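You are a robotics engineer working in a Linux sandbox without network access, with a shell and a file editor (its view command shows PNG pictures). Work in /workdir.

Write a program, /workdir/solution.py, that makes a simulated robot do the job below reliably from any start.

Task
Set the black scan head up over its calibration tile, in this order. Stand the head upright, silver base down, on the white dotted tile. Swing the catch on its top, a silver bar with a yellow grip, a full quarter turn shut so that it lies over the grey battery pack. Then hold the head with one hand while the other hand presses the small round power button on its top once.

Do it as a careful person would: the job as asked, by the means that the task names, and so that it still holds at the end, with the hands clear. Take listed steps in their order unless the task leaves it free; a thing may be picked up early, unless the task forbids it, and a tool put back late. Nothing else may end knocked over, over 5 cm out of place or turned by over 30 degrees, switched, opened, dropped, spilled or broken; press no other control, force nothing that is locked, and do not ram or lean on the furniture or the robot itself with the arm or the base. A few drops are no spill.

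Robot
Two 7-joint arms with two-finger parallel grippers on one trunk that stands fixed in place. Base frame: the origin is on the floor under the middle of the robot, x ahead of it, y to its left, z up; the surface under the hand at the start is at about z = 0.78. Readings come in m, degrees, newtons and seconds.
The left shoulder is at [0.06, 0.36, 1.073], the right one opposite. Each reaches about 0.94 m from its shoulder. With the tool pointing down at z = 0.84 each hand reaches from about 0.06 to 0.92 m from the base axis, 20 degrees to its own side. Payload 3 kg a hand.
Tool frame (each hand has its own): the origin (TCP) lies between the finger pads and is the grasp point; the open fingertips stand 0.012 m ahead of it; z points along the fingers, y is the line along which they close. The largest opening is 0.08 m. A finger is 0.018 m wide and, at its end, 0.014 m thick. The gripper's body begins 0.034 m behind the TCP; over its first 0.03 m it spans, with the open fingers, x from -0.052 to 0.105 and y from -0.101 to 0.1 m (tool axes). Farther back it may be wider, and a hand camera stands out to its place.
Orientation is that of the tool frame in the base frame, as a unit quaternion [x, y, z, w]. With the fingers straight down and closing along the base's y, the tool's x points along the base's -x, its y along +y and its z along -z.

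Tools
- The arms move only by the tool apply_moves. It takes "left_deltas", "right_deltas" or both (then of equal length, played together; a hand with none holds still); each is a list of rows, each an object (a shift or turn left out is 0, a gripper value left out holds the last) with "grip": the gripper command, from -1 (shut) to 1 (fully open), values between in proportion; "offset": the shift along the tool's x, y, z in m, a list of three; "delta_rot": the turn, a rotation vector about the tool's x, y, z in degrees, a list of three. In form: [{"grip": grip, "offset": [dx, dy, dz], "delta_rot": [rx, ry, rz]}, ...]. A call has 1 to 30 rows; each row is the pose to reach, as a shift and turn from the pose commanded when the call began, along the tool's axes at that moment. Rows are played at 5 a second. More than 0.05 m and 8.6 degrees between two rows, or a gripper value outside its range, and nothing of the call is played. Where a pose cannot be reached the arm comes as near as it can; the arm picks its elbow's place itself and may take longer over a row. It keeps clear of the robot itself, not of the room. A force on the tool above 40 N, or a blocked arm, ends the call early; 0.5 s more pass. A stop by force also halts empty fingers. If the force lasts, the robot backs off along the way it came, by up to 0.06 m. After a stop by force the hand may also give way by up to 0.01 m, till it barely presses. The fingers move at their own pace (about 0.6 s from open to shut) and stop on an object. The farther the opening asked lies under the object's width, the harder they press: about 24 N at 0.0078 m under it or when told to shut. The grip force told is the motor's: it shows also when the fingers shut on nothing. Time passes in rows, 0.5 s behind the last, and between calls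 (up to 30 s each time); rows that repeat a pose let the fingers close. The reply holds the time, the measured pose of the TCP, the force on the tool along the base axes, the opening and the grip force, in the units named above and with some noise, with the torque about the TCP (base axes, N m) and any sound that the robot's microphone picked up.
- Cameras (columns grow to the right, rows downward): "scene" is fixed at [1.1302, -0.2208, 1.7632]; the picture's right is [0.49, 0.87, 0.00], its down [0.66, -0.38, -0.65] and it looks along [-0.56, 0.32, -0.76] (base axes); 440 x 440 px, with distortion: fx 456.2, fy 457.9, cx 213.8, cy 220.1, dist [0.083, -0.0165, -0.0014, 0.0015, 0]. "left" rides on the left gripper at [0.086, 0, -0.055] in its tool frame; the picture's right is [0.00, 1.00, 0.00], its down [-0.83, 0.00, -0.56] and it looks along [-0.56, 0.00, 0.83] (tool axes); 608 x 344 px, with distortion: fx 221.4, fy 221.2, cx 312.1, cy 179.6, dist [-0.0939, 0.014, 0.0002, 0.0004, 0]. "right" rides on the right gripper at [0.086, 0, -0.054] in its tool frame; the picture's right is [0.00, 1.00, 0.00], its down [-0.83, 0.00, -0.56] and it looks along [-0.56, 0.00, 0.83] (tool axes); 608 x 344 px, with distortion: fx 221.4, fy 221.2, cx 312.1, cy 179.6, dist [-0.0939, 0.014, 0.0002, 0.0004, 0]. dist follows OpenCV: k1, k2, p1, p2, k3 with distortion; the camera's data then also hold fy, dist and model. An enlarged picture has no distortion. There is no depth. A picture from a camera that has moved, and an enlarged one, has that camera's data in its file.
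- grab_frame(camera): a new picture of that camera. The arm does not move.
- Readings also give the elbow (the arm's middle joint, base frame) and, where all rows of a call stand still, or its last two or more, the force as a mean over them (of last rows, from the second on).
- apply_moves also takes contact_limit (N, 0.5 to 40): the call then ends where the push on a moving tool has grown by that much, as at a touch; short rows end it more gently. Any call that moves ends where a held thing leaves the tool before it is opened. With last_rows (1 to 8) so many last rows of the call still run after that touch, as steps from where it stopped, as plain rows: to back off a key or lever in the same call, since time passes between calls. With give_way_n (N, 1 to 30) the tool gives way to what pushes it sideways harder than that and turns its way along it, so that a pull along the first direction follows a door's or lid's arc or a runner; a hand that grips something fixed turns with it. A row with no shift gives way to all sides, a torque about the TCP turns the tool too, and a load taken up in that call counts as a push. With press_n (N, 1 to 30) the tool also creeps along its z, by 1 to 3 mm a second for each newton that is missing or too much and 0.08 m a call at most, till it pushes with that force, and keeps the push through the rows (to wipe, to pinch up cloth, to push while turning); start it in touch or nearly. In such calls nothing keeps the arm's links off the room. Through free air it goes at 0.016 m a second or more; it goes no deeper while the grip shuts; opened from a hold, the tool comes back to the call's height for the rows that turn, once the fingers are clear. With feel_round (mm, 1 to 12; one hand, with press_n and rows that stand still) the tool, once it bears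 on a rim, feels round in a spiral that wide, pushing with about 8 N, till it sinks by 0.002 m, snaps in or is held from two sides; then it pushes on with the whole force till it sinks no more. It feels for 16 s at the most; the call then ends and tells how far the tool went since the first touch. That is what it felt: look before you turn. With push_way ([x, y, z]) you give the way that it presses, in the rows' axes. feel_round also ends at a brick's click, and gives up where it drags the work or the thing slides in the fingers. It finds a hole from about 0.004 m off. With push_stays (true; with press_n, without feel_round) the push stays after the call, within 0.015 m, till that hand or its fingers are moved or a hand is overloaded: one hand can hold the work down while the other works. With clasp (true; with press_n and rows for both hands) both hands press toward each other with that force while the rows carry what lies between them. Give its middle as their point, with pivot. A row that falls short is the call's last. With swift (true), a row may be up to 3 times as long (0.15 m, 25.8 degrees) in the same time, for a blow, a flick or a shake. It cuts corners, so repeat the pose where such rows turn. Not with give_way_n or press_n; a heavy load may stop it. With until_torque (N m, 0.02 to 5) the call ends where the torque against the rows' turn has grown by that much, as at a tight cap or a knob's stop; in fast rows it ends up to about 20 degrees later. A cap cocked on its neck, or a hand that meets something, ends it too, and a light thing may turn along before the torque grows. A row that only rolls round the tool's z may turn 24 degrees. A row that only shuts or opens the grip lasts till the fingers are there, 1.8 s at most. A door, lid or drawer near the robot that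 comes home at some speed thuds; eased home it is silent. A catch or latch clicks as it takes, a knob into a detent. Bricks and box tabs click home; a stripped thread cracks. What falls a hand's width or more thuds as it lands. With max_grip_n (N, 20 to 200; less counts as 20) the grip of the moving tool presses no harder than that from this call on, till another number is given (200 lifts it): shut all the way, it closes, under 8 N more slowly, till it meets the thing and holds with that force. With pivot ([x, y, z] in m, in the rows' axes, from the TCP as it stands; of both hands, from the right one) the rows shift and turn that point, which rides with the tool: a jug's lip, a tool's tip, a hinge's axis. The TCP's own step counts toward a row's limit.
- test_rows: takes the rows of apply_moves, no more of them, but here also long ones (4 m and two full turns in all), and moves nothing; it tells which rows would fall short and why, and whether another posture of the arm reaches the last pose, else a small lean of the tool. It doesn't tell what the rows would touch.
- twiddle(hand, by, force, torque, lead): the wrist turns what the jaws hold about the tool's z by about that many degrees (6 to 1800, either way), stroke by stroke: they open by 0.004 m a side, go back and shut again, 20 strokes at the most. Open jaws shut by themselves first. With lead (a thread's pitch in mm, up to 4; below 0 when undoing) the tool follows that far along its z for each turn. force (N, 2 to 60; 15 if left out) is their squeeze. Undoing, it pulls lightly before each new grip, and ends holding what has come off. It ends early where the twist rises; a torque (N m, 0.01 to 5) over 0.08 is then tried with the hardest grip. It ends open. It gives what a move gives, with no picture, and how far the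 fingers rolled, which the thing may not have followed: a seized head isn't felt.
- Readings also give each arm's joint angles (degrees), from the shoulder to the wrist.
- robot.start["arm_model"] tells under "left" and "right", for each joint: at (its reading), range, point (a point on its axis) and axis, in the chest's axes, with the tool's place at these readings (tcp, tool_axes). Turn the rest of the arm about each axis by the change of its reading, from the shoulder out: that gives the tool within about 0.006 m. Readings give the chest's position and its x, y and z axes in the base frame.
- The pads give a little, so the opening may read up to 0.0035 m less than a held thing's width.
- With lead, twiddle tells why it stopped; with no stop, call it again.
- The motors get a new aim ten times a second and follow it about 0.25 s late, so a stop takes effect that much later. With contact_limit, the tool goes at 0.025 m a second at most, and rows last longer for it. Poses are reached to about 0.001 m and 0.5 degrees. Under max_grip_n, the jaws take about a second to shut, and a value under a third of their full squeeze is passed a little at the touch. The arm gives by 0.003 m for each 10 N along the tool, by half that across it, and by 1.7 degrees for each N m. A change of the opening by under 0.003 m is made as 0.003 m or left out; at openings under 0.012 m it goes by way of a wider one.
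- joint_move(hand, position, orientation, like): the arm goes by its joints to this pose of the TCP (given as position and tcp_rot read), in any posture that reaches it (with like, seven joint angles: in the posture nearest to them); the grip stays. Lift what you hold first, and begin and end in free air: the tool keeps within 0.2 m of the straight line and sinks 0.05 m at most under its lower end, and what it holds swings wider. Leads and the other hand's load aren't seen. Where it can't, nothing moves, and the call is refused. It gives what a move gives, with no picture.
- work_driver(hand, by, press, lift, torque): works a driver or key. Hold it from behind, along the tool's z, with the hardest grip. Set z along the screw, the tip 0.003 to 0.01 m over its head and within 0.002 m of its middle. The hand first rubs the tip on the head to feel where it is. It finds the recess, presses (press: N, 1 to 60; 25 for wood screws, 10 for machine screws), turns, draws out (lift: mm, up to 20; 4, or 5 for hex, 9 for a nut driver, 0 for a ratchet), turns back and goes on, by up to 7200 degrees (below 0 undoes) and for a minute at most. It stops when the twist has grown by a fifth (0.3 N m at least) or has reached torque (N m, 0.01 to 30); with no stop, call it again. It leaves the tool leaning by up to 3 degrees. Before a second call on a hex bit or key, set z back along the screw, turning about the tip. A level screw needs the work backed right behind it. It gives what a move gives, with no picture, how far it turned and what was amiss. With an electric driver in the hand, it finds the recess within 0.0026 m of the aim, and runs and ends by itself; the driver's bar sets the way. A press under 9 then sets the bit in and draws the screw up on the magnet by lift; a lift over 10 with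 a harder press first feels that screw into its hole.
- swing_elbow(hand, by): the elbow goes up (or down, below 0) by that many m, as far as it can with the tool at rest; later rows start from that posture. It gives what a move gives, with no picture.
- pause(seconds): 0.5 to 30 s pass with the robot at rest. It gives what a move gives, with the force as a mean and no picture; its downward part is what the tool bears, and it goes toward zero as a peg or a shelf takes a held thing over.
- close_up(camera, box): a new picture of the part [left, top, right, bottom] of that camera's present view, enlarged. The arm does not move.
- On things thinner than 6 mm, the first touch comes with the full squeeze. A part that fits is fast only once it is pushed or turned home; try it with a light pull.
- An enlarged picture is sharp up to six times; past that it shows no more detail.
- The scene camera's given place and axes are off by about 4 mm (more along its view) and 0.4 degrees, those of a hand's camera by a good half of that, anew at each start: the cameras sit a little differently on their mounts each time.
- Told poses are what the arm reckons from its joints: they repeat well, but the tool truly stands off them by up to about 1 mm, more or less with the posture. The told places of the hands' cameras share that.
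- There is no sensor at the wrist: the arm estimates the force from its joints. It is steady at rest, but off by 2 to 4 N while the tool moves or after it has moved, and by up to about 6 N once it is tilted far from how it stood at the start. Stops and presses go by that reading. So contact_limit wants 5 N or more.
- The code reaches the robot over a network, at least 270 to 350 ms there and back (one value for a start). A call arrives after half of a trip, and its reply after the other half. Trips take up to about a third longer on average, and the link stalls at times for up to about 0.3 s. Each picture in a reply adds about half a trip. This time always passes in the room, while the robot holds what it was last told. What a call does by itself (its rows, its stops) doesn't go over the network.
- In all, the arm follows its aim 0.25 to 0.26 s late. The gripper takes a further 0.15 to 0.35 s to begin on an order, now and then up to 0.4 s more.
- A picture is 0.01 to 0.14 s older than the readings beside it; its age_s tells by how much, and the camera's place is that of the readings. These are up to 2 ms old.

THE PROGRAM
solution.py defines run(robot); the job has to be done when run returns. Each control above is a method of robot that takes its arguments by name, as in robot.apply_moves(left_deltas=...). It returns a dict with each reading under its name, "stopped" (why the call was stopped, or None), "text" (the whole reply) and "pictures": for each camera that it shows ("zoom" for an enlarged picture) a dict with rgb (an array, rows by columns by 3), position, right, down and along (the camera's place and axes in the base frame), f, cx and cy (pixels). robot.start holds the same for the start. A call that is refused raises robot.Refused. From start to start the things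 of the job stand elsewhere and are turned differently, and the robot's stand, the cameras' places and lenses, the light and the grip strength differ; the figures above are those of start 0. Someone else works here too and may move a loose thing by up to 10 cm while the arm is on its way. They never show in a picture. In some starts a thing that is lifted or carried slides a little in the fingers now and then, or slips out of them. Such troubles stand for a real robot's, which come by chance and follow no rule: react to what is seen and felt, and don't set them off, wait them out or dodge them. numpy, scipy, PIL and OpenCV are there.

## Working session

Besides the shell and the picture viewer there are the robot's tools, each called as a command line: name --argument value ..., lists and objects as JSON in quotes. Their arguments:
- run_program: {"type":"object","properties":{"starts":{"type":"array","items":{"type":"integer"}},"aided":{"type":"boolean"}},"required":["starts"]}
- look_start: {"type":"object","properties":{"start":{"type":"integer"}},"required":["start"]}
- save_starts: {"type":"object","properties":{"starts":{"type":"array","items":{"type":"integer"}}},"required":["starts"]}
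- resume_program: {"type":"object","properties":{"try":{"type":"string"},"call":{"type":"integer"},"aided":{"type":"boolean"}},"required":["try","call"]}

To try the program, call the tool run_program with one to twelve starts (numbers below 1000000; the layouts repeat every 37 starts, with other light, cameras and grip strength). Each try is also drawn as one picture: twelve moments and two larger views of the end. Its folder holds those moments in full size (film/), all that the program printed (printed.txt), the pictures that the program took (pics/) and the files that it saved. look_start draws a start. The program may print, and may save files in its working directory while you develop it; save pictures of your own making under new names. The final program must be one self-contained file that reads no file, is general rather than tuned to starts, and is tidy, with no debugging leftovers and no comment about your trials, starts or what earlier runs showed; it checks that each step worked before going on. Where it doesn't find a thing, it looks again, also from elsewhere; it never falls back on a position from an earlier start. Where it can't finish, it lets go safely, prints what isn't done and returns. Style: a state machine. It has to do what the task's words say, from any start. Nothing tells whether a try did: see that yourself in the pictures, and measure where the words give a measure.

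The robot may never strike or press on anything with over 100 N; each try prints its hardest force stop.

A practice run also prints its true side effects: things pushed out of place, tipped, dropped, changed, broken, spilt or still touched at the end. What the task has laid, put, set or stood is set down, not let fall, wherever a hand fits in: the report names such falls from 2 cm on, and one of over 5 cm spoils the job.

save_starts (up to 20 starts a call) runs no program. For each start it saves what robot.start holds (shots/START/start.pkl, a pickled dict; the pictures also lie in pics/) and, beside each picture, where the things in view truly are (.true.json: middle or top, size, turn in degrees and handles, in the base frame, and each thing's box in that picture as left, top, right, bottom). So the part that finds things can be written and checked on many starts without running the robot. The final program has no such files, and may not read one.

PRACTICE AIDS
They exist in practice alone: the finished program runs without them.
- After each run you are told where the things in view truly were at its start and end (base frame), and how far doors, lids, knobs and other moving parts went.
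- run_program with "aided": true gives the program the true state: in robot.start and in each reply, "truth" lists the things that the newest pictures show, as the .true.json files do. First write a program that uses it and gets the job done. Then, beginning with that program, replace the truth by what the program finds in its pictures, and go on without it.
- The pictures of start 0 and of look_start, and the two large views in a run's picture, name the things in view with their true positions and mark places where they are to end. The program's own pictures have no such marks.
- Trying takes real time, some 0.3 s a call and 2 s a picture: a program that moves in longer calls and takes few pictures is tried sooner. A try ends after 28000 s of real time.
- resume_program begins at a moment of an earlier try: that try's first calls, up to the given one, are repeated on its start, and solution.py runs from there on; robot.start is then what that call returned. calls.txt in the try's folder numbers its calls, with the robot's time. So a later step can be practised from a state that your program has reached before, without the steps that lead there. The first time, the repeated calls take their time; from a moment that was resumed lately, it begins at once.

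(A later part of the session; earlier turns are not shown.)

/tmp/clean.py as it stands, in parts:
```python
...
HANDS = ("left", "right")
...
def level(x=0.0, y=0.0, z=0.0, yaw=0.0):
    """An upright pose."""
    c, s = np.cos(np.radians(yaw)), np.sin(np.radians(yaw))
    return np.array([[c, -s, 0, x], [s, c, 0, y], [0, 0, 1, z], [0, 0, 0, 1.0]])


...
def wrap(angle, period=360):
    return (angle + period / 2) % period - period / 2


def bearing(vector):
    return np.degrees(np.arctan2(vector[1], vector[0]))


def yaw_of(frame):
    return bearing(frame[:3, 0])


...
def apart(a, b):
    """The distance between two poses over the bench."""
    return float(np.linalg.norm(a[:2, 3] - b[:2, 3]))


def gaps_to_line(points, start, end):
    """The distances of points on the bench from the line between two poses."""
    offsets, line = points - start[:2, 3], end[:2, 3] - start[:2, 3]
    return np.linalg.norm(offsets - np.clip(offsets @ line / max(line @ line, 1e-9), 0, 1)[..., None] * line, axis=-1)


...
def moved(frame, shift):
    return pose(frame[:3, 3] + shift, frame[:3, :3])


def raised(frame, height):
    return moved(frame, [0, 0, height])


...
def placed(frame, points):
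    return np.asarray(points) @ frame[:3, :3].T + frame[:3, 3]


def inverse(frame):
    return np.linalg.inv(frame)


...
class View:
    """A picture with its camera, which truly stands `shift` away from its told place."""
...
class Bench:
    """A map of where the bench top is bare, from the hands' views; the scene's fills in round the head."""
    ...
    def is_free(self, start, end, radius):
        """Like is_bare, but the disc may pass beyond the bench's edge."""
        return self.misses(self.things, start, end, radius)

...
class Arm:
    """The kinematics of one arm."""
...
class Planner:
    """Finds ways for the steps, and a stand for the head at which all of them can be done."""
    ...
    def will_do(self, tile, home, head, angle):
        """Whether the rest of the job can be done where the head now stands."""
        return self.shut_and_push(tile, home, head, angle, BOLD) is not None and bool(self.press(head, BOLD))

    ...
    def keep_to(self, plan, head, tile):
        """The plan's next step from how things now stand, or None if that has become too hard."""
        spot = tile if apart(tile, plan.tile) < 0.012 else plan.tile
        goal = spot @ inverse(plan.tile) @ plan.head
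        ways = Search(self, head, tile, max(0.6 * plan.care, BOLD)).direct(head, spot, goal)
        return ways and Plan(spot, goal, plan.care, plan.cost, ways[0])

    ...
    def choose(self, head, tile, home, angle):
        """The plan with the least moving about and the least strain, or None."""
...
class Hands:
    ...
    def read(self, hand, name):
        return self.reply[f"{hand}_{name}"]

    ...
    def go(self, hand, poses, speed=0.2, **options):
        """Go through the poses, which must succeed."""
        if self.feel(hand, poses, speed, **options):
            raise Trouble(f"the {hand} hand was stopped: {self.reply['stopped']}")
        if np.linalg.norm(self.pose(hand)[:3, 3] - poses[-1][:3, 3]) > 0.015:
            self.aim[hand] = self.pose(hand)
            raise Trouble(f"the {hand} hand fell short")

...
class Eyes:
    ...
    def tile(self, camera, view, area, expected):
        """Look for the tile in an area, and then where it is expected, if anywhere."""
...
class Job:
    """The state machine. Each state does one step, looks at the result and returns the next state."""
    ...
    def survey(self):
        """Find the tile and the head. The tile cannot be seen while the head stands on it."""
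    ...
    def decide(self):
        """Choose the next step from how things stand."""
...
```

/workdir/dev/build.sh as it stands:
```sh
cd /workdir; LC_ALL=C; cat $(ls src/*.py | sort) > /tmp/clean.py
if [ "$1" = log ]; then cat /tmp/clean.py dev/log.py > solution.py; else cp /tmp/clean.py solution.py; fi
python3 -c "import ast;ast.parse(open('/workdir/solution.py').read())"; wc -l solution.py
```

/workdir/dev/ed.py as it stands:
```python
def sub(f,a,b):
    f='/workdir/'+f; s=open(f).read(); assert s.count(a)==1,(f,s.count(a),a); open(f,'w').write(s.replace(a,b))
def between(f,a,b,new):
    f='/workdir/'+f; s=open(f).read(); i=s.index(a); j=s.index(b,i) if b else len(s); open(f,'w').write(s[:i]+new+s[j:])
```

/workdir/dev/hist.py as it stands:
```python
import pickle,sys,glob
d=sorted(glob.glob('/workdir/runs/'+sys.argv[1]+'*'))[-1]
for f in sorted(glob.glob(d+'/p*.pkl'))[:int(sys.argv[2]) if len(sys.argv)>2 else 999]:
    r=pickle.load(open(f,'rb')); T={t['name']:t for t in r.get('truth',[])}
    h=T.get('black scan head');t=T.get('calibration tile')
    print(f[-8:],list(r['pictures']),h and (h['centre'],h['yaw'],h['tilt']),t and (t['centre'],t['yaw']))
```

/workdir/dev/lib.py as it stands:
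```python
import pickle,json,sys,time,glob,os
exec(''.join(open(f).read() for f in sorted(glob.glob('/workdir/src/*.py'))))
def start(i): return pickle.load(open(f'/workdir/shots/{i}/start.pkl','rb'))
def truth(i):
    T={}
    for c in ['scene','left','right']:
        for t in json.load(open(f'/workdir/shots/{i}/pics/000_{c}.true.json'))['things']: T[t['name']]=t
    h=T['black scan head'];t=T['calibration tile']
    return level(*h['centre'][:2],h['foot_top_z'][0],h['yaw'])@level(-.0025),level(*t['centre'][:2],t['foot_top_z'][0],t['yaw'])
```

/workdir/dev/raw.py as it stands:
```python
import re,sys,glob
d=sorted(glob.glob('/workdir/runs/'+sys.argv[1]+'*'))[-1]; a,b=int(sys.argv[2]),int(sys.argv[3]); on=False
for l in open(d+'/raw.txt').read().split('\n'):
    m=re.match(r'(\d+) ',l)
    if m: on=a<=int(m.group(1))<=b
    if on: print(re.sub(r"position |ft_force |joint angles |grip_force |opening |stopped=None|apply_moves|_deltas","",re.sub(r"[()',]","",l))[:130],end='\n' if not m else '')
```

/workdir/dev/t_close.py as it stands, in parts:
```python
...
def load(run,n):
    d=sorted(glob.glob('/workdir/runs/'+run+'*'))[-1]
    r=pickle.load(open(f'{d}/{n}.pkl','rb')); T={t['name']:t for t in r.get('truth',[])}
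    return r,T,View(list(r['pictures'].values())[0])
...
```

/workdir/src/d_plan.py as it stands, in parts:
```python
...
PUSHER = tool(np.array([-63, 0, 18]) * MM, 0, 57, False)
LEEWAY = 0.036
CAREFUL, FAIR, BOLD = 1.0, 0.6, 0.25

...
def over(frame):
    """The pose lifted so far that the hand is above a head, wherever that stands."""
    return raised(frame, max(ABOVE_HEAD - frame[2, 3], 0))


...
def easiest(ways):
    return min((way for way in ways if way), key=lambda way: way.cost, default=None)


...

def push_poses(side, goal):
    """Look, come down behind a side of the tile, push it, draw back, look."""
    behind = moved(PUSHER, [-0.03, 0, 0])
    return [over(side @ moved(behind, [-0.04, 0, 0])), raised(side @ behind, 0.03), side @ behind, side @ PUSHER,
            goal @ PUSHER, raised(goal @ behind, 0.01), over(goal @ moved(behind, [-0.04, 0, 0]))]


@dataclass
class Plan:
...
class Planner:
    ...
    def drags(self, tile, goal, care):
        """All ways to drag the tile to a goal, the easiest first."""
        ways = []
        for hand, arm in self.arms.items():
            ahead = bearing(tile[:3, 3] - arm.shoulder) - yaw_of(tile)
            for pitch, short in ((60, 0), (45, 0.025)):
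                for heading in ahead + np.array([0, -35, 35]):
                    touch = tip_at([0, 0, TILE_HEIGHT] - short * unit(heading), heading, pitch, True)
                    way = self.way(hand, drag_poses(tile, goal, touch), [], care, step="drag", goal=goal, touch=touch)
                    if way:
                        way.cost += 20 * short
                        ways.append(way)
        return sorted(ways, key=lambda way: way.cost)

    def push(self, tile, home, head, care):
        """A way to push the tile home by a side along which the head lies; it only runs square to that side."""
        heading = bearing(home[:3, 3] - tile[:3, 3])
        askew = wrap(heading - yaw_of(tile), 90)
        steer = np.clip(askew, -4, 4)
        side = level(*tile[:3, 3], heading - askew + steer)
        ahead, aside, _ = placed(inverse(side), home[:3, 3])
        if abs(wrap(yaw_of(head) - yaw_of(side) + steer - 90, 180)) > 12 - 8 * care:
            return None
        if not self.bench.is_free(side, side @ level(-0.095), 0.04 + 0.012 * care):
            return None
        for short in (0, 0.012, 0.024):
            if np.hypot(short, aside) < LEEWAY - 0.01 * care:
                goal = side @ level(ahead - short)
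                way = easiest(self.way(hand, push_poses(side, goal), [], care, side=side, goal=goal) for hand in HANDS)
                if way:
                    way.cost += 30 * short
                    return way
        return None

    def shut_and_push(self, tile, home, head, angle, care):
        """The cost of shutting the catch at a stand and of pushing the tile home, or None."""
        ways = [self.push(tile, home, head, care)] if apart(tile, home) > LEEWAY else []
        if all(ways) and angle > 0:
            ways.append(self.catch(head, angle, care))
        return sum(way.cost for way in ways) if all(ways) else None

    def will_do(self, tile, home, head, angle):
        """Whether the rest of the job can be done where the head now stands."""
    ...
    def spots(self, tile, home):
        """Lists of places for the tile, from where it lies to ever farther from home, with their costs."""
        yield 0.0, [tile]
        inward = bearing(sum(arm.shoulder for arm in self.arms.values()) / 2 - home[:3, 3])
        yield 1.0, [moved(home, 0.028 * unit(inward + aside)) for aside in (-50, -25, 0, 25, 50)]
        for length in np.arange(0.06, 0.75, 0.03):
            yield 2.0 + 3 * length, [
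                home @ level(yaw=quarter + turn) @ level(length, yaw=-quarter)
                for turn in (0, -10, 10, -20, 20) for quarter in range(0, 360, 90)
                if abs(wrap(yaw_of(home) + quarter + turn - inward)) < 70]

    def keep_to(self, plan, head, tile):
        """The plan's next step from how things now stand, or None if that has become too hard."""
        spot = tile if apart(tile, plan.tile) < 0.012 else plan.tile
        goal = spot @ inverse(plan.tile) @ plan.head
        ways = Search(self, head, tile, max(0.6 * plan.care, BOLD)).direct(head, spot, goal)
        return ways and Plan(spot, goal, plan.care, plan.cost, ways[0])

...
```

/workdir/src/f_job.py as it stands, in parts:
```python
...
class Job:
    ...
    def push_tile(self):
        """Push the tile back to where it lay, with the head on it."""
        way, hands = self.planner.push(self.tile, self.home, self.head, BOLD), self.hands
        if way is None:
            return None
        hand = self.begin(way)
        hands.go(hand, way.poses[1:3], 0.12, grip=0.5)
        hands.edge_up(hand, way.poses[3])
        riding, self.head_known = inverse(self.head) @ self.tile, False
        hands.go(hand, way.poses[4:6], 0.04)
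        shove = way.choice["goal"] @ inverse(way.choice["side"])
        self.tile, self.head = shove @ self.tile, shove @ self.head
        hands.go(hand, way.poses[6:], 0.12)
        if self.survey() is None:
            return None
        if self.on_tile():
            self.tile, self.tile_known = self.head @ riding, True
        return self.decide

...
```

View /workdir/dev/v.png

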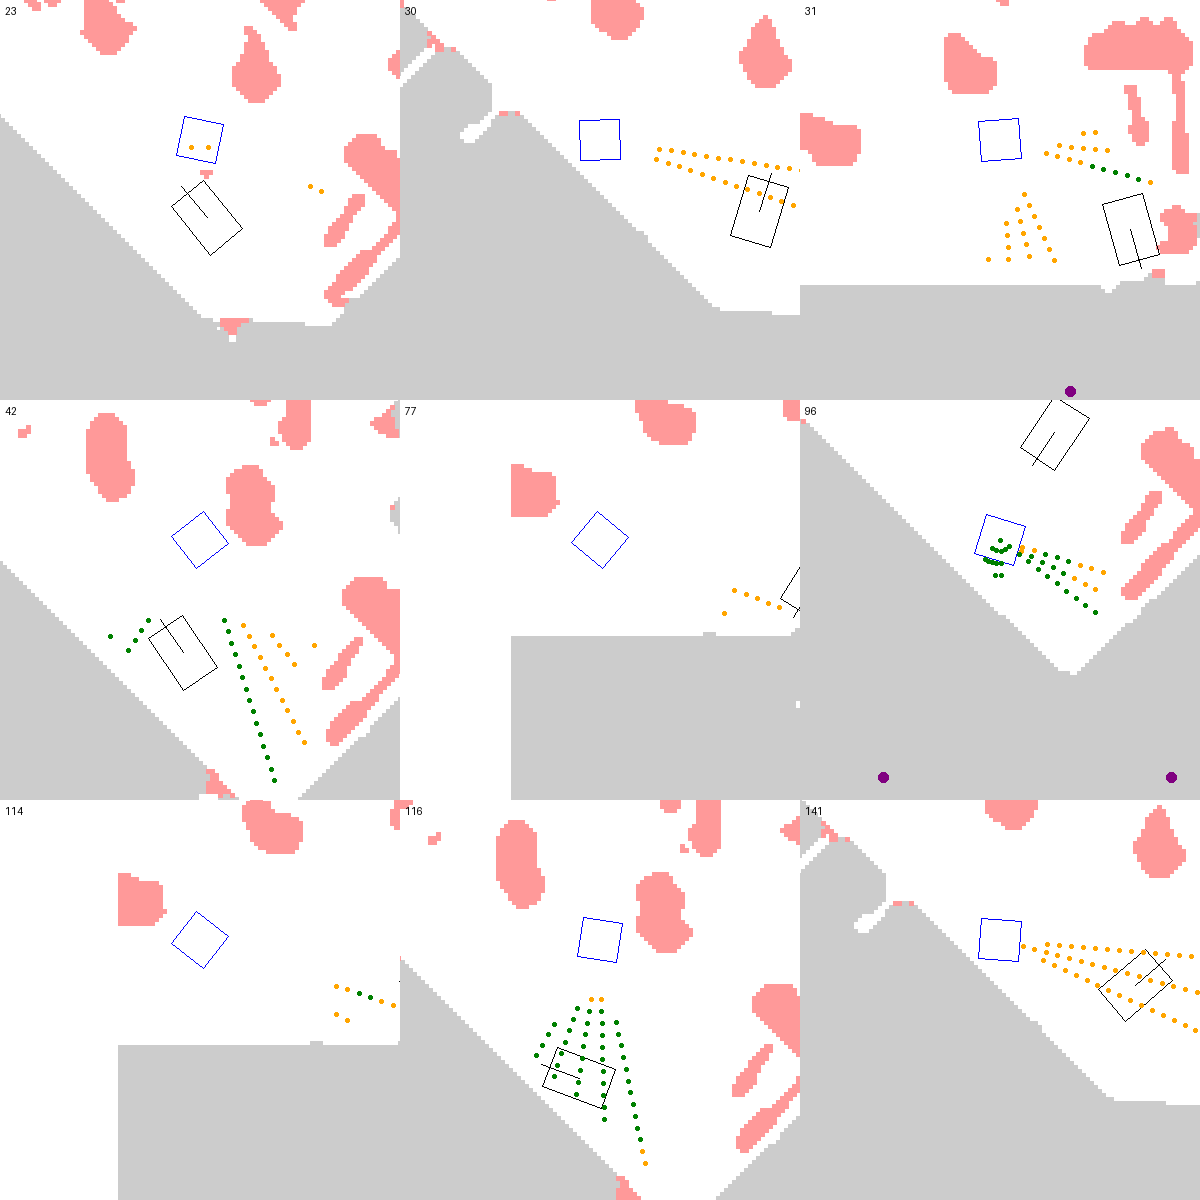

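```bash
cd /workdir; cat > dev/t_dist.py <<'E'
exec(open('/workdir/dev/lib.py').read())
from PIL import Image, ImageDraw
W=Image.new('RGB',(8*200,5*200),'white')
for i in range(37):
    s=start(i); H,T=truth(i); A={h:Arm(h,s) for h in HANDS}; B=Bench([(c,View(p)) for c,p in s['pictures'].items()],H,T)
    print(i,'H %.2f %.2f %4.0f T %.2f %.2f %4.0f  d %.2f | H to sh %.2f %.2f  T to sh %.2f %.2f  shz %.3f'%(*H[:2,3],yaw_of(H),*T[:2,3],yaw_of(T),apart(H,T),*[np.linalg.norm(F[:2,3]-a.shoulder[:2]) for F in (H,T) for a in A.values()],A['left'].shoulder[2]))
    im=Image.new('RGB',(200,200),'white'); D=ImageDraw.Draw(im); f=lambda p:(110-p[1]*110,190-p[0]*140*110/140)
    for p in B.not_bare: D.point(f(p),fill='#ccc')
    for p in B.things: D.point(f(p),fill='#f66')
    box=lambda F,a,b,c:D.polygon([f(q) for q in placed(F,[[a,b,0],[-a,b,0],[-a,-b,0],[a,-b,0]])],outline=c)
    box(T,.05,.05,'blue'); box(H,.078,.052,'black'); D.line([f(H[:3,3]),f(placed(H,[.1,0,0]))],fill='black')
    for a in A.values(): x,y=f(a.shoulder); D.ellipse([x-3,y-3,x+3,y+3],fill='purple')
    D.text((5,5),str(i),fill='black'); W.paste(im,(i%8*200,i//8*200))
W.save('dev/v.png')
E
python3 dev/t_dist.py
```

```text
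0 H 0.55 -0.07   75 T 0.88 0.26   77  d 0.47 | H to sh 0.65 0.57  T to sh 0.82 1.02  shz 1.073
1 H 0.60 -0.05  142 T 0.68 0.23   78  d 0.29 | H to sh 0.68 0.62  T to sh 0.64 0.86  shz 1.073
2 H 0.52 0.07  -77 T 0.78 0.35  -55  d 0.39 | H to sh 0.55 0.63  T to sh 0.72 1.01  shz 1.073
3 H 0.39 0.34   60 T 0.53 0.89  179  d 0.57 | H to sh 0.33 0.77  T to sh 0.71 1.34  shz 1.073
4 H 0.77 -0.04  -14 T 0.88 0.16  -65  d 0.23 | H to sh 0.81 0.78  T to sh 0.85 0.97  shz 1.073
5 H 0.65 0.12   85 T 0.94 0.10  136  d 0.29 | H to sh 0.63 0.76  T to sh 0.92 0.99  shz 1.073
6 H 0.51 -0.12  166 T 0.84 0.26  -82  d 0.50 | H to sh 0.66 0.51  T to sh 0.78 0.99  shz 1.073
7 H 0.47 -0.09  -75 T 0.67 0.12  -21  d 0.29 | H to sh 0.61 0.49  T to sh 0.65 0.77  shz 1.073
8 H 0.64 0.10   19 T 0.77 0.27   28  d 0.21 | H to sh 0.63 0.74  T to sh 0.72 0.95  shz 1.073
9 H 0.50 -0.02   40 T 0.73 0.13 -101  d 0.27 | H to sh 0.59 0.56  T to sh 0.71 0.83  shz 1.073
10 H 0.60 -0.01   62 T 0.68 0.20  -56  d 0.22 | H to sh 0.66 0.65  T to sh 0.64 0.84  shz 1.073
11 H 0.69 -0.13 -111 T 0.74 0.14  -18  d 0.28 | H to sh 0.80 0.67  T to sh 0.71 0.84  shz 1.073
12 H 0.50 0.01  150 T 0.82 0.17 -165  d 0.35 | H to sh 0.56 0.58  T to sh 0.79 0.93  shz 1.073
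13 H 0.48 -0.01  -49 T 0.68 0.23  -53  d 0.31 | H to sh 0.56 0.55  T to sh 0.63 0.86  shz 1.073
14 H 0.74 -0.19  -72 T 0.78 -0.01  -50  d 0.19 | H to sh 0.88 0.70  T to sh 0.81 0.81  shz 1.073
15 H 0.74 -0.12  115 T 0.81 0.06   82  d 0.19 | H to sh 0.83 0.72  T to sh 0.81 0.86  shz 1.073
16 H 0.46 -0.08   65 T 0.88 0.27  -37  d 0.55 | H to sh 0.59 0.49  T to sh 0.83 1.04  shz 1.073
17 H 0.48 0.09   21 T 0.80 0.04   25  d 0.32 | H to sh 0.50 0.62  T to sh 0.80 0.84  shz 1.073
18 H 0.53 -0.21 -111 T 0.74 0.19 -153  d 0.45 | H to sh 0.74 0.49  T to sh 0.70 0.88  shz 1.073
19 H 0.52 -0.03   19 T 0.73 0.06 -122  d 0.22 | H to sh 0.60 0.57  T to sh 0.73 0.79  shz 1.073
20 H 0.63 -0.07   31 T 0.93 -0.08  -77  d 0.31 | H to sh 0.71 0.64  T to sh 0.98 0.91  shz 1.073
21 H 0.53 -0.01  -59 T 0.88 0.01  -64  d 0.36 | H to sh 0.60 0.58  T to sh 0.89 0.90  shz 1.073
22 H 0.90 -0.09  -51 T 0.66 0.07    6  d 0.29 | H to sh 0.96 0.89  T to sh 0.66 0.73  shz 1.073
23 H 0.63 -0.02   -7 T 0.86 -0.00  130  d 0.23 | H to sh 0.69 0.66  T to sh 0.88 0.88  shz 1.073
24 H 0.54 0.03  -72 T 0.81 0.16  -89  d 0.30 | H to sh 0.59 0.62  T to sh 0.78 0.92  shz 1.073
25 H 0.73 -0.11 -147 T 0.80 0.17  -88  d 0.29 | H to sh 0.81 0.71  T to sh 0.77 0.91  shz 1.073
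26 H 0.66 -0.04  159 T 0.88 0.22  111  d 0.34 | H to sh 0.72 0.68  T to sh 0.83 1.01  shz 1.073
27 H 0.79 -0.15   44 T 0.77 0.21  168  d 0.36 | H to sh 0.89 0.76  T to sh 0.72 0.91  shz 1.073
28 H 0.58 -0.02  134 T 0.78 0.18 -156  d 0.29 | H to sh 0.65 0.62  T to sh 0.74 0.91  shz 1.073
29 H 0.38 -0.11 -142 T 0.92 0.21   48  d 0.63 | H to sh 0.57 0.41  T to sh 0.87 1.03  shz 1.073
30 H 0.69 -0.08  -50 T 0.84 0.30   49  d 0.41 | H to sh 0.77 0.69  T to sh 0.78 1.02  shz 1.073
31 H 0.43 0.24  -47 T 0.69 0.53  170  d 0.38 | H to sh 0.39 0.71  T to sh 0.65 1.09  shz 1.073
32 H 0.52 -0.02  -51 T 0.94 0.18  147  d 0.46 | H to sh 0.60 0.57  T to sh 0.90 1.03  shz 1.073
33 H 0.76 -0.08 -151 T 0.85 0.07   54  d 0.18 | H to sh 0.83 0.75  T to sh 0.84 0.90  shz 1.073
34 H 0.52 -0.01   71 T 0.79 0.13  -43  d 0.30 | H to sh 0.59 0.58  T to sh 0.77 0.88  shz 1.073
35 H 0.46 -0.07  -55 T 0.65 -0.01  -98  d 0.19 | H to sh 0.59 0.50  T to sh 0.70 0.68  shz 1.073
36 H 0.60 0.03   18 T 0.85 -0.11 -152  d 0.29 | H to sh 0.63 0.67  T to sh 0.92 0.83  shz 1.073
```

View /workdir/dev/v.png

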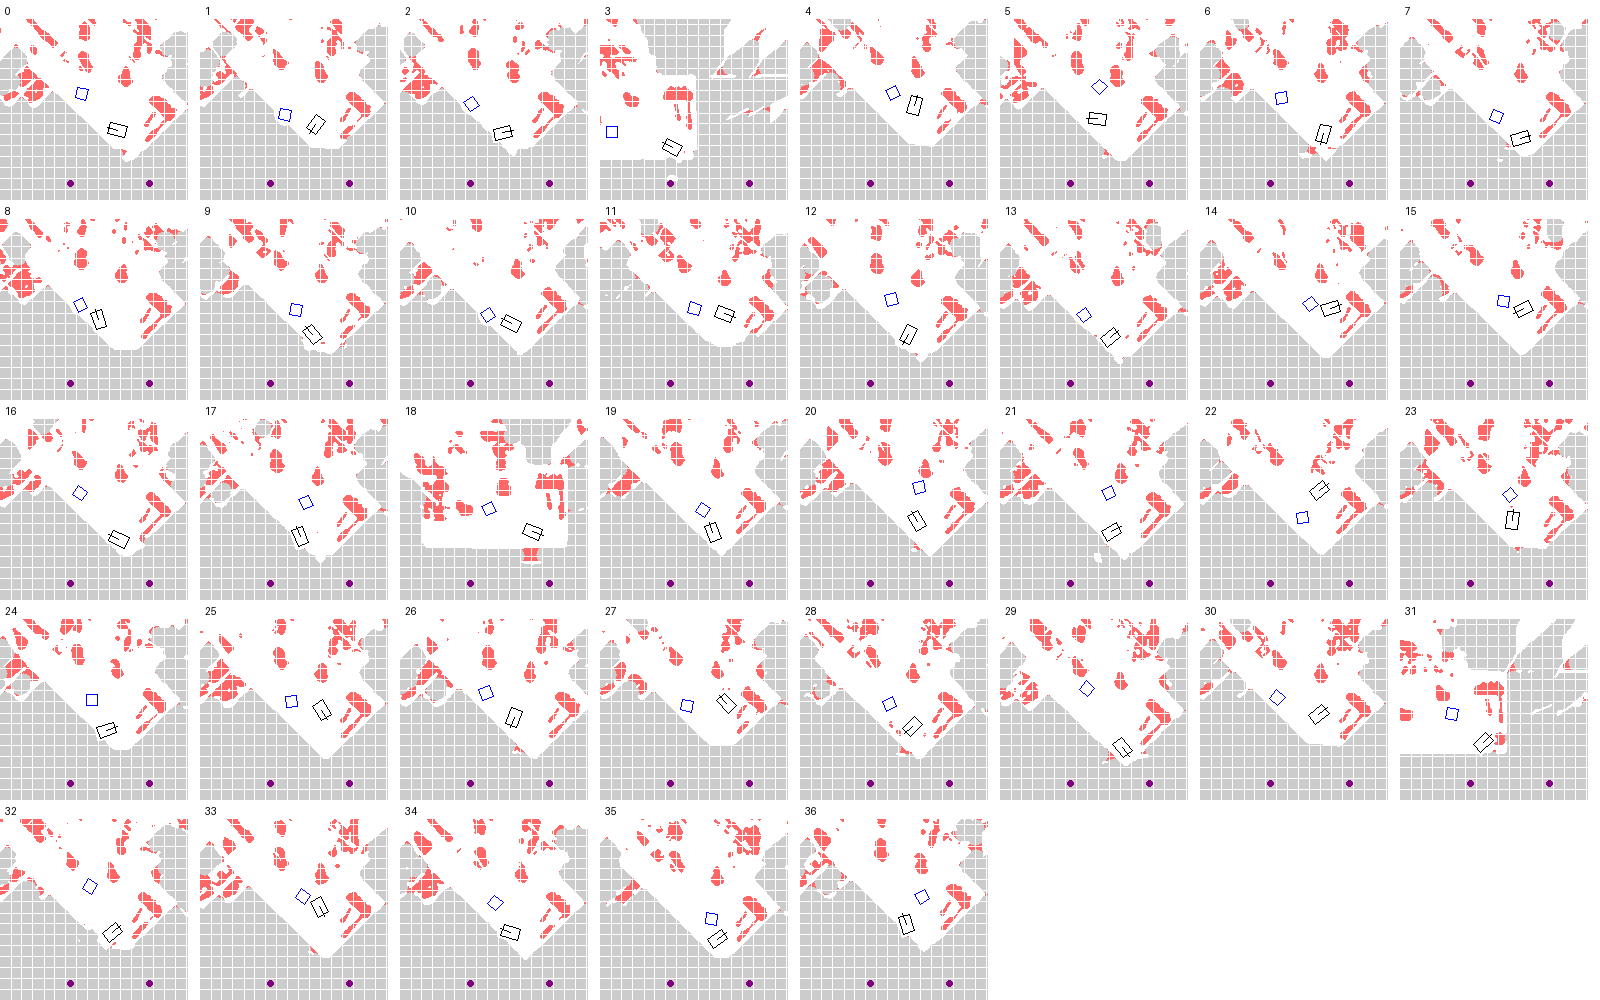

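```bash
cd /workdir; cat > dev/mc_lib.py <<'E'
exec(open('/workdir/dev/lib.py').read())
def case(k):
    i=k%37; rng=np.random.default_rng(k)
    s=start(i); H0,T0=truth(i); A={h:Arm(h,s) for h in HANDS}; B=Bench([(c,View(p)) for c,p in s['pictures'].items()],H0,T0)
    near=lambda F:min(np.linalg.norm(F[:2,3]-a.shoulder[:2]) for a in A.values())
    gap=lambda F:gaps_to_line(B.not_bare,F,F).min()
    while True:
        H=moved(H0,[*rng.uniform(-.04,.04,2),0])@level(yaw=rng.uniform(0,360)); T=moved(T0,[*rng.uniform(-.04,.04,2),0])@level(yaw=rng.uniform(0,360))
        if near(H)<=.9 and near(T)<=.925 and apart(H,T)>.175 and gap(H)>min(.09,gap(H0)-.005) and gap(T)>min(.08,gap(T0)-.005): return Planner(A,B),H,T
E
cat > dev/t_mc.py <<'E'
exec(open('/workdir/dev/mc_lib.py').read())
for k in map(int,sys.argv[1:]):
    P,H,T=case(k); i=k%37; home=T; t=time.time(); out=[]
    d='H %.2f %.2f %.0f T %.2f %.2f %.0f'%(*H[:2,3],yaw_of(H),*T[:2,3],yaw_of(T))
    p=P.choose(H,T,T,90); t=time.time()-t
    if not p: print(k,i,'NO PLAN',d,'%.0fs'%t,flush=True); continue
    c=p.cost; care=p.care
    for _ in range(8):
        w=p.way; g=w.choice['goal']
        out.append('%s/%s'%(w.choice['step'],w.hand[0]))
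        if w.choice['step']=='drag': T=g.copy()
        else: H=g
        if H[2,3]>0.79: break
        p=P.keep_to(p,H,T) or P.choose(H,T,home,90)
        if not p: out.append('LOST'); break
    print(k,i,'c%.1f'%c,care,out,P.will_do(T,home,H,90),'%.0fs'%t,d if care<1 else '',flush=True)
E
seq 0 554 | OMP_NUM_THREADS=1 OPENBLAS_NUM_THREADS=1 xargs -P 2 -n 5 python3 dev/t_mc.py > /tmp/mc1.txt; wc -l /tmp/mc1.txt; sort -n -k2 /tmp/mc1.txt | tr -d "[]',"| grep -v " 1.0 .*True [0-9]*s"
```

```text
Still running in the background as job /tmp/bash_jobs.1000/5bccbfde7ee9 (pid 7092).
```

```bash
sleep 120; wc -l /tmp/mc1.txt; cat /tmp/bash_jobs.1000/5bccbfde7ee9/stdout; ps aux | grep t_mc | head -4 | cut -c1-200
```

```text
555 /tmp/mc1.txt
555 /tmp/mc1.txt
187 2 NO PLAN H 0.55 0.10 -14 T 0.80 0.35 -178 2s
2 2 NO PLAN H 0.49 0.03 22 T 0.79 0.36 -1 2s
114 3 c8.8 0.25 carry/r drag/l carry/r True 7s H 0.40 0.31 -144 T 0.54 0.90 51
225 3 NO PLAN H 0.39 0.34 59 T 0.51 0.91 145 6s
373 3 NO PLAN H 0.42 0.34 -14 T 0.49 0.91 56 6s
77 3 NO PLAN H 0.41 0.35 148 T 0.51 0.88 -41 2s
116 5 c7.3 0.25 carry/l drag/l carry/r True 60s H 0.63 0.12 -162 T 0.94 0.08 -160
190 5 c7.8 0.25 slide/r drag/l carry/l True 53s H 0.66 0.15 -41 T 0.92 0.06 -51
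338 5 c7.1 0.25 carry/l drag/l carry/l True 53s H 0.67 0.15 -102 T 0.95 0.12 -165
42 5 c7.1 0.25 carry/l drag/l carry/l True 42s H 0.67 0.14 131 T 0.93 0.08 110
5 5 c6.7 0.25 carry/l drag/l carry/l True 63s H 0.67 0.14 -89 T 0.92 0.06 -86
523 5 c7.4 0.25 carry/l drag/l carry/l True 35s H 0.61 0.16 -151 T 0.95 0.11 -150
349 16 NO PLAN H 0.50 -0.05 104 T 0.88 0.31 -93 1s
168 20 c7.1 0.6 carry/l drag/r carry/r True 20s H 0.59 -0.07 68 T 0.92 -0.06 -148
20 20 c7.2 0.6 carry/r drag/r carry/r True 11s H 0.61 -0.07 75 T 0.93 -0.09 -51
316 20 c7.0 0.6 slide/l drag/r carry/r True 16s H 0.67 -0.10 18 T 0.93 -0.12 -149
390 20 c7.0 0.6 carry/r drag/r carry/r True 20s H 0.64 -0.03 -65 T 0.93 -0.11 164
501 20 c8.0 0.6 carry/r drag/r carry/r True 10s H 0.64 -0.09 -38 T 0.93 -0.07 -115
132 21 c6.8 0.6 carry/l drag/r carry/l True 19s H 0.56 -0.05 -146 T 0.89 -0.01 -135
169 21 c6.5 0.6 carry/r drag/r carry/l True 35s H 0.53 0.01 107 T 0.90 -0.01 10
280 21 c5.4 0.6 drag/l carry/l True 29s H 0.57 0.00 -142 T 0.90 0.04 90
317 21 c7.0 0.6 carry/r drag/r carry/l True 15s H 0.56 -0.04 -65 T 0.91 -0.02 51
354 21 c6.3 0.25 carry/l drag/l carry/l True 46s H 0.54 -0.04 11 T 0.92 0.04 85
58 21 c7.1 0.25 carry/r drag/l carry/r True 39s H 0.51 -0.04 131 T 0.92 0.02 33
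207 22 NO PLAN H 0.89 -0.09 -93 T 0.66 0.09 179 82s
392 22 NO PLAN H 0.88 -0.09 -82 T 0.63 0.07 42 124s
96 22 NO PLAN H 0.87 -0.05 -84 T 0.63 0.09 73 117s
134 23 NO PLAN H 0.65 -0.01 66 T 0.85 0.01 -102 1s
23 23 NO PLAN H 0.61 -0.04 -109 T 0.86 -0.01 -104 1s
319 23 NO PLAN H 0.61 0.01 98 T 0.85 -0.01 -103 1s
356 23 c7.0 0.6 carry/l drag/l carry/l True 2s H 0.61 -0.03 -141 T 0.85 -0.01 55
393 23 NO PLAN H 0.62 -0.04 -75 T 0.83 0.04 -78 1s
430 23 NO PLAN H 0.65 -0.00 -16 T 0.89 -0.04 163 1s
504 23 c5.9 0.6 drag/l carry/l True 1s H 0.59 -0.06 -153 T 0.88 0.03 114
60 23 c6.9 0.25 slide/l drag/l carry/l True 18s H 0.62 -0.06 13 T 0.90 0.03 -32
97 23 c7.4 0.6 carry/l drag/r carry/l True 16s H 0.65 -0.03 -180 T 0.90 -0.03 39
322 26 c6.9 0.25 carry/r drag/l carry/l True 2s H 0.64 -0.04 -102 T 0.86 0.23 179
214 29 c5.4 0.6 drag/l carry/l True 14s H 0.35 -0.12 -125 T 0.95 0.21 -14
288 29 c5.1 0.25 drag/l carry/l True 36s H 0.40 -0.12 -172 T 0.95 0.19 87
141 30 c4.9 0.25 slide/l drag/l carry/l True 2s H 0.71 -0.04 -49 T 0.81 0.30 -95
178 30 c6.4 0.25 carry/r drag/l carry/l True 2s H 0.71 -0.12 -49 T 0.86 0.28 -97
30 30 NO PLAN H 0.67 -0.09 -17 T 0.85 0.32 1 2s
142 31 NO PLAN H 0.47 0.27 -154 T 0.72 0.55 1 13s
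253 31 NO PLAN H 0.45 0.23 22 T 0.71 0.55 -88 9s
475 31 NO PLAN H 0.42 0.25 -6 T 0.73 0.55 -88 7s
143 32 c5.7 0.25 drag/l carry/l True 37s H 0.51 0.02 131 T 0.95 0.20 105
217 32 c5.8 0.25 drag/l carry/l True 25s H 0.55 -0.00 -148 T 0.95 0.17 113
328 32 c5.4 0.25 drag/l carry/l True 20s H 0.56 -0.03 -134 T 0.95 0.21 19
439 32 c5.5 0.25 drag/l carry/l True 20s H 0.56 -0.02 -78 T 0.95 0.18 95
550 32 c5.9 0.25 drag/l carry/l True 21s H 0.51 0.01 -59 T 0.96 0.21 123
69 32 c5.2 0.25 drag/l carry/l True 19s H 0.53 -0.02 -100 T 0.96 0.18 81
agent     7432  0.0  0.0   4320  2648 ?        S    19:47   0:00 grep t_mc
```

```bash
cd /workdir; python3 dev/hist.py 028_start69 | awk '{print $0}' | sed 's/^.*\] (\[[^)]*)//' | uniq | head -12; python3 dev/raw.py 028_start69 34 39;  python3 dev/raw.py 028_start69 49 54; python3 dev/raw.py 028_start69 63 68; python3 dev/hist.py 028_start66 | sed 's/^.*\] (\[[^)]*)//' | uniq | head -5;python3 dev/raw.py 028_start66 10 15; python3 dev/hist.py 027_start55 | sed 's/^.*\] (\[[^)]*)//' | uniq | head -5;python3 dev/raw.py 027_start55 10 15
```

```text
 ([0.94, 0.18, 0.788], 147.0)
 ([0.741, 0.293, 0.788], 133.0)
 ([0.739, 0.301, 0.788], 136.0)
 ([0.734, 0.233, 0.788], 159.0)
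 ([0.935, 0.173, 0.788], 163.0)
34  {left: 8}     [[0.9199 0.1996 0.8412] [-0.6 0.9 -0.6] 0.0519 0.1 [11.7 70.4 -6.5 50.5 60.7 35.0 100.5]]
35  {left: 10 contact_limit: 7} stopped=stopped in row 10 left hand: the force on the tool changed by as much as was asked; the co    [[0.9202 0.1998 0.8102] [-0.5 1.5 0.8] 0.0519 0.0 [11.2 75.2 -5.7 46.2 60.5 34.4 100.2]]
36  {left: 4 press_n: 15}     [[0.9208 0.1997 0.8099] [-7.3 2.1 16.3] 0.0519 0.1 [10.9 75.6 -5.4 45.6 60.6 34.3 99.9]]
37  {left: 26 press_n: 15}     [[0.7183 0.3264 0.8103] [3.9 -2.1 16.0] 0.0517 0.0 [-7.9 38.0 9.1 109.4 89.5 27.2 49.5]]
38  {left: 3}     [[0.7167 0.3277 0.8266] [0.1 1.1 -0.4] 0.0519 0.0 [-7.5 35.4 8.6 111.0 87.2 27.1 52.4]]
39  {left: 5}     [[0.6872 0.3572 1.0072] [-2.4 1.9 1.0] 0.0801 0.1 [-7.4 10.5 3.6 122.1 66.3 35.4 76.6]]
49  {left: 8}     [[0.7399 0.2942 0.8406] [1.7 0.0 0.4] 0.0519 0.1 [33.9 40.1 -29.0 112.7 -12.7 8.8 -124.1]]
50  {left: 10 contact_limit: 7} stopped=stopped in row 10 left hand: the force on the tool changed by as much as was asked; the co    [[0.7398 0.2941 0.8103] [1.4 0.7 -0.6] 0.0519 0.1 [32.9 44.0 -28.1 111.4 -12.9 6.4 -122.6]]
51  {left: 4 press_n: 15}     [[0.7401 0.2938 0.8102] [-1.0 2.4 14.2] 0.0526 2.3 [33.2 44.3 -28.4 111.3 -13.1 6.2 -122.2]]
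52  {left: 6 press_n: 15}     [[0.7389 0.3055 0.8104] [3.8 -4.0 14.8] 0.0515 0.0 [38.6 46.5 -33.8 109.0 -9.0 14.3 -110.9]]
53  {left: 3}     [[0.7361 0.3095 0.8266] [1.1 0.7 -0.4] 0.0519 0.0 [38.9 43.9 -34.3 110.3 -9.8 15.6 -111.3]]
54  {left: 5}     [[0.7132 0.2919 1.0056] [2.3 0.0 -1.3] 0.0801 0.0 [50.6 21.1 -44.0 114.5 -17.9 33.4 -111.6]]
63  {left: 8}     [[0.7389 0.299 0.8417] [1.2 1.5 0.6] 0.0519 0.1 [-10.4 37.7 10.0 111.6 -53.9 2.1 -135.3]]
64  {left: 10 contact_limit: 7} stopped=stopped in row 10 left hand: the force on the tool changed by as much as was asked; the co    [[0.7387 0.2995 0.8104] [-0.3 0.9 1.1] 0.0519 0.0 [-6.0 41.6 4.5 109.2 -56.5 -1.2 -131.3]]
65  {left: 4 press_n: 15}     [[0.7389 0.2992 0.8103] [-3.8 3.6 15.1] 0.0519 0.2 [-5.2 41.8 3.6 109.1 -56.9 -1.8 -130.6]]
66  {left: 11 press_n: 15}     [[0.738 0.2285 0.8104] [2.2 4.7 14.3] 0.0521 0.5 [20.2 41.3 -11.2 105.7 -49.0 14.6 -95.4]]
67  {left: 3}     [[0.7365 0.228 0.8258] [1.3 0.5 -0.8] 0.0519 0.0 [19.1 38.8 -9.7 106.9 -48.0 16.0 -97.2]]
68  {left: 5}     [[0.7077 0.2165 1.006] [1.0 -0.4 -1.5] 0.0801 0.1 [14.8 15.5 -0.5 114.7 -36.8 31.7 -111.5]]
 ([0.921, 0.211, 0.788], 47.0)
 ([0.756, 0.27, 0.788], 45.0)
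 ([0.737, 0.288, 0.788], 57.0)
 ([0.91, 0.197, 0.788], 61.0)
10  {left: 8}     [[0.898 0.2303 0.8408] [2.8 -0.1 1.9] 0.052 0.0 [15.6 63.4 -14.2 63.5 75.8 34.9 90.2]]
11  {left: 10 contact_limit: 7} stopped=stopped in row 10 left hand: the force on the tool changed by as much as was asked; the co    [[0.8973 0.2308 0.8109] [3.4 1.6 1.9] 0.052 0.1 [14.9 67.0 -13.1 60.9 75.9 33.9 89.3]]
12  {left: 4 press_n: 15}     [[0.8982 0.231 0.8109] [-1.2 1.8 14.4] 0.0522 0.9 [14.6 67.3 -12.8 60.4 76.1 34.0 89.1]]
13  {left: 25 press_n: 15}     [[0.7088 0.3045 0.8106] [5.1 -1.2 14.0] 0.052 0.0 [11.9 36.9 -5.5 109.7 127.1 18.4 42.1]]
14  {left: 3}     [[0.7066 0.3058 0.8277] [2.6 -1.1 1.2] 0.052 0.0 [11.7 34.5 -4.8 110.9 124.1 16.4 44.4]]
15  {left: 5}     [[0.6683 0.3233 1.0075] [2.4 -0.4 -0.4] 0.08 0.1 [8.5 7.1 -0.9 128.3 83.2 11.6 84.4]]
 ([0.74, 0.193, 0.788], -153.0)
 ([0.712, 0.074, 0.788], -151.0)
 ([0.721, 0.172, 0.788], -153.0)
10  {left: 8}     [[0.7411 0.1932 0.842] [0.4 0.6 0.1] 0.0521 0.1 [-6.0 40.9 21.9 102.5 -71.7 29.3 -89.4]]
11  {left: 10 contact_limit: 7} stopped=stopped in row 10 left hand: the force on the tool changed by as much as was asked; the co    [[0.7418 0.1935 0.8105] [1.1 1.7 2.3] 0.0521 0.1 [-4.3 44.5 19.7 100.6 -74.7 27.9 -86.3]]
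12  {left: 4 press_n: 15}     [[0.7421 0.1931 0.8101] [-3.4 4.7 14.1] 0.051 0.0 [-4.3 44.6 19.5 100.6 -75.4 26.9 -85.6]]
13  {left: 4 press_n: 15}     [[0.7247 0.1754 0.8106] [5.1 7.3 15.0] 0.0514 0.2 [-2.0 42.9 19.3 102.9 -76.1 28.8 -81.8]]
14  {left: 3}     [[0.7209 0.1738 0.8274] [0.5 2.2 -1.4] 0.0521 0.0 [-2.7 40.6 20.6 104.4 -73.3 30.3 -85.0]]
15  {left: 5}     [[0.6926 0.1598 1.0063] [-0.5 0.4 -0.8] 0.08 0.0 [-10.1 18.5 32.0 112.8 -49.8 38.3 -104.2]]
```

```bash
cd /workdir; ls runs/020_start40 | grep -v pkl; grep -rl "out of place\|pushed\|side effects" runs/*/*.txt | head; python3 dev/hist.py 027_start55 | head -12; sed -n 1,16p runs/027_start55/log.txt
```

```text
calls.txt
film
film.png
log.txt
pics
printed.txt
raw.txt
solution.py
runs/014_start37/printed.txt
p001.pkl ['zoom'] ([0.529, -0.209, 0.868], -111.0, 0) ([0.74, 0.193, 0.788], -153.0)
p002.pkl ['zoom'] ([0.529, -0.209, 0.868], -111.0, 0) ([0.74, 0.193, 0.788], -153.0)
p003.pkl ['zoom'] ([0.529, -0.209, 0.868], -111.0, 0) ([0.74, 0.193, 0.788], -153.0)
p008.pkl ['left'] ([0.529, -0.209, 0.868], -111.0, 0) ([0.74, 0.193, 0.788], -153.0)
p009.pkl ['zoom'] ([0.529, -0.209, 0.868], -111.0, 0) ([0.74, 0.193, 0.788], -153.0)
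p016.pkl ['left'] ([0.529, -0.209, 0.868], -111.0, 0) ([0.712, 0.074, 0.788], -151.0)
p017.pkl ['zoom'] ([0.529, -0.209, 0.868], -111.0, 0) ([0.712, 0.074, 0.788], -151.0)
p022.pkl ['left'] ([0.529, -0.209, 0.868], -111.0, 0) ([0.712, 0.074, 0.788], -151.0)
p023.pkl ['zoom'] ([0.529, -0.209, 0.868], -111.0, 0) ([0.712, 0.074, 0.788], -151.0)
p030.pkl ['left'] ([0.529, -0.209, 0.868], -111.0, 0) ([0.721, 0.172, 0.788], -153.0)
p031.pkl ['zoom'] ([0.529, -0.209, 0.868], -111.0, 0) ([0.721, 0.172, 0.788], -153.0)
p037.pkl ['right'] ([0.529, -0.209, 0.868], -111.0, 0) ([0.721, 0.172, 0.788], -153.0)
0 survey  t=0 real 0
1   tile left ('d0.61', '-0,2,0 -0.1')
2   tile right ('d0.79', '-2,-1,0 -0.2')
3   head left ('d0.58', '2,1,0 0.5', 'tilt 0', 78.0, True) (0, 90.0)
3 drag_tile ('left', 1.0) t=0 real 8
9   tile left ('d0.33', '0,-1,0 -0.1')
17   tile left ('d0.33', '-0,-1,0 -0.2')
18 drag_tile ('left', 1.0) t=29 real 44
23   tile left ('d0.33', '-0,-1,0 -0.2')
31   tile left ('d0.32', '-0,-0,0 0.0')
32 carry_head ('right', 1.0) t=50 real 74
37   head right ('d0.32', '1,1,0 0.6', 'tilt 0', 90.0, True) (0, 90.0)
39   head right ('d0.26', '1,1,0 0.7', 'tilt 0', 90.0, True) (0, 90.0)
44   held True [ 10.5  -1.4 129.9] tilt 4.2 ('1,0,6 -0.3', 4) 23.1
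46   tile right None
48   tile left ('d0.72', '0,3,0 -0.0')
```

```bash
cd /workdir; grep -n "out of place\|pushed\|side effects" runs/014_start37/printed.txt | head -3; sh dev/build.sh; cat > dev/ex22.py <<'E'

def run(robot):
    J=Job(robot); J.survey(); s=J.decide(); print(s.__name__); s(); print(J.tile[:3,3],J.home[:3,3])
E
cat /tmp/clean.py dev/ex22.py > solution.py
```

```text
54:pushed  F [-5.0, -1.3, -1.5] 0.0602 [0.8652 0.2286 0.796 ] 72.0 0 tile [0.868 0.227] 77 catch 0.0 []
1638 solution.py
```

run_program --starts '[37]' --aided true

```text
start 37: the program ran to its end; ended at 31 s after 18 calls; force stops 0; side effects: calibration tile was pushed out of place; picture: runs/029_start37/film.png
truly, at the start (base frame, m): black scan head middle [0.546, -0.068, 0.868], turned 75.0 degrees; calibration tile middle [0.876, 0.257, 0.788], turned 77.0 degrees; pack catch lever middle [0.558, -0.07, 0.964], turned to 90.0 degrees (shut 0.0, open 90.0); scan head power button middle [0.54, -0.016, 0.923], slid to -0.0 (shut 0.0, open 0.002); battery pack middle [0.536, -0.104, 0.939], turned 75.0 degrees
truly, at the end (base frame, m): black scan head middle [0.546, -0.068, 0.868], turned 75.0 degrees; calibration tile middle [0.726, 0.239, 0.788], turned 97.0 degrees; pack catch lever middle [0.558, -0.07, 0.964], turned to 90.0 degrees (shut 0.0, open 90.0); scan head power button middle [0.54, -0.016, 0.923], slid to -0.0 (shut 0.0, open 0.002); battery pack middle [0.536, -0.104, 0.939], turned 75.0 degrees
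truly, parts that move: pack catch lever turns from 0 (shut) to 90 (open) degrees: 90 at the start, 90 to 90 on the way, 90 at the end; scan head power button slides from 0 (shut) to 2 (open) mm: -0 at the start, -0 to -0 on the way, -0 at the end
drag_tile
[0.7254388  0.23864004 0.78000003] [0.87528177 0.25651785 0.78000003]
```

```bash
cd /workdir; cp -r src /tmp/src_before_arc; python3 - <<'E'
exec(open('dev/ed.py').read())
sub('src/d_plan.py','''LEEWAY = 0.036
''','''PUSH_RADIUS = 0.15
LEEWAY, TURN_LEEWAY = 0.036, 20
''')
between('src/d_plan.py','def push_poses(','@dataclass','''def curve(turn):
    """Where a pushed tile gets to on the tightest curve that it follows."""
    radius = PUSH_RADIUS * np.sign(turn)
    return level(y=radius, yaw=turn) @ level(y=-radius)


def push_poses(side, length, turn):
    """Look, come down behind a side of the tile, push it straight on and round a curve, draw back, look."""
    behind, track = moved(PUSHER, [-0.03, 0, 0]), [side @ level(length) @ curve(part * turn) for part in (0, 0.5, 1)]
    look = moved(behind, [-0.04, 0, 0])
    return [over(side @ look), raised(side @ behind, 0.03), side @ behind, side @ PUSHER,
            *[frame @ PUSHER for frame in track], raised(track[-1] @ behind, 0.01), over(track[-1] @ look)]


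''')
between('src/d_plan.py','    def push(self','    def shut_and_push','''    def push(self, tile, home, head, care):
        """A way to push the tile home by a side along which the head lies, or None.

        The tile only runs square to that side; if it lies turned too far, a last curve turns it back.
        """
        twist = wrap(yaw_of(home) - yaw_of(tile))
        turn = twist - np.clip(twist, -TURN_LEEWAY, TURN_LEEWAY)

        def way_home(side):
            return placed(inverse(side), home[:3, 3]) - curve(turn)[:3, 3]

        side = tile @ level(yaw=90 * round(bearing(placed(inverse(tile), home[:3, 3])) / 90))
        if abs(wrap(yaw_of(head) - yaw_of(side) - 90, 180)) > 12 - 8 * care:
            return None
        side = side @ level(yaw=np.clip(bearing(way_home(side)), -4, 4))
        ahead, aside, _ = way_home(side)
        if not self.bench.is_free(side, side @ level(-0.095), 0.04 + 0.012 * care):
            return None
        for short in (0, 0.012, 0.024):
            if np.hypot(short, aside) < LEEWAY - 0.01 * care and ahead > short:
                poses, goal = push_poses(side, ahead - short, turn), side @ level(ahead - short) @ curve(turn)
                way = easiest(self.way(hand, poses, [], care, side=side, goal=goal) for hand in HANDS)
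                if way:
                    way.cost += 30 * short
                    return way
        return None

''')
between('src/d_plan.py','''        for length in np.arange(0.06, 0.75''','    def keep_to','''        for cost, turns in ((2.0, (0, -10, 10, -20, 20)), (4.0, (-32, 32, -44, 44))):
            for length in np.arange(0.06, 0.75, 0.03):
                yield cost + 3 * length, [
                    home @ level(yaw=quarter + turn) @ level(length, yaw=-quarter)
                    for turn in turns for quarter in range(0, 360, 90)
                    if abs(wrap(yaw_of(home) + quarter + turn - inward)) < 70]

''')
sub('src/d_plan.py','for pitch, short in ((60, 0), (45, 0.025)):','for pitch, short in ((60, 0), (45, 0.025), (35, 0.028)):')
sub('src/d_plan.py','way.cost += 20 * short','way.cost += (60 - pitch) / 30')
sub('src/f_job.py','way.poses[4:6], 0.04)','way.poses[4:8], 0.04)')
sub('src/f_job.py','hands.go(hand, way.poses[6:], 0.12)','hands.go(hand, way.poses[8:], 0.12)')
E
cat > dev/t_speck.py <<'E'
exec(open('/workdir/dev/lib.py').read())
for i in range(40):
    s=start(i); H,T=truth(i); B=Bench([(c,View(p)) for c,p in s['pictures'].items()],H,T)
    G=np.zeros((200,200),bool); ij=np.round((B.not_bare-[-.25,-.7])/.01).astype(int); G[ij[:,0],ij[:,1]]=1
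    L,n=ndimage.label(G); out=[]
    for k in range(1,n+1):
        c=np.argwhere(L==k)*.01+[-.25,-.7]; m=c.mean(0)
        if len(c)<25 and min(np.linalg.norm(m-H[:2,3]),np.linalg.norm(m-T[:2,3]))<.25: out.append((len(c),m.round(2).tolist(),'H%.2f T%.2f'%(np.linalg.norm(m-H[:2,3]),np.linalg.norm(m-T[:2,3]))))
    if out: print(i,out)
E
python3 dev/t_speck.py; python3 - <<'E'
import json,glob
S={}
for f in glob.glob('/workdir/shots/*/pics/*.true.json'):
    for t in json.load(open(f))['things']:
        if t['centre'][2]<.9 and t['centre'][2]>.78: S[t['name']]=t.get('size')
print(S)
E
```

```text
0 [(12, [1.1, 0.27], 'H0.65 T0.23')]
3 [(2, [0.34, 0.23], 'H0.12 T0.69')]
9 [(8, [0.43, -0.11], 'H0.12 T0.39')]
13 [(9, [0.49, -0.16], 'H0.15 T0.44')]
14 [(1, [0.97, -0.26], 'H0.24 T0.32')]
17 [(1, [0.52, -0.07], 'H0.16 T0.30')]
23 [(4, [0.76, -0.01], 'H0.13 T0.11')]
27 [(4, [0.91, -0.17], 'H0.13 T0.41'), (3, [0.91, -0.12], 'H0.13 T0.36')]
28 [(6, [0.5, -0.13], 'H0.13 T0.42'), (16, [0.52, 0.1], 'H0.14 T0.27'), (17, [0.59, 0.17], 'H0.20 T0.19')]
32 [(8, [0.42, -0.04], 'H0.10 T0.56')]
39 [(6, [0.62, -0.05], 'H0.16 T0.44')]
{'black scan head': [0.163, 0.108, 0.177], 'calibration tile': [0.1, 0.1, 0.016], 'wire brush': [0.266, 0.03, 0.04], 'small go gauge pin': [0.018, 0.016, 0.066], 'marker pen': [0.135, 0.02, 0.018]}
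```

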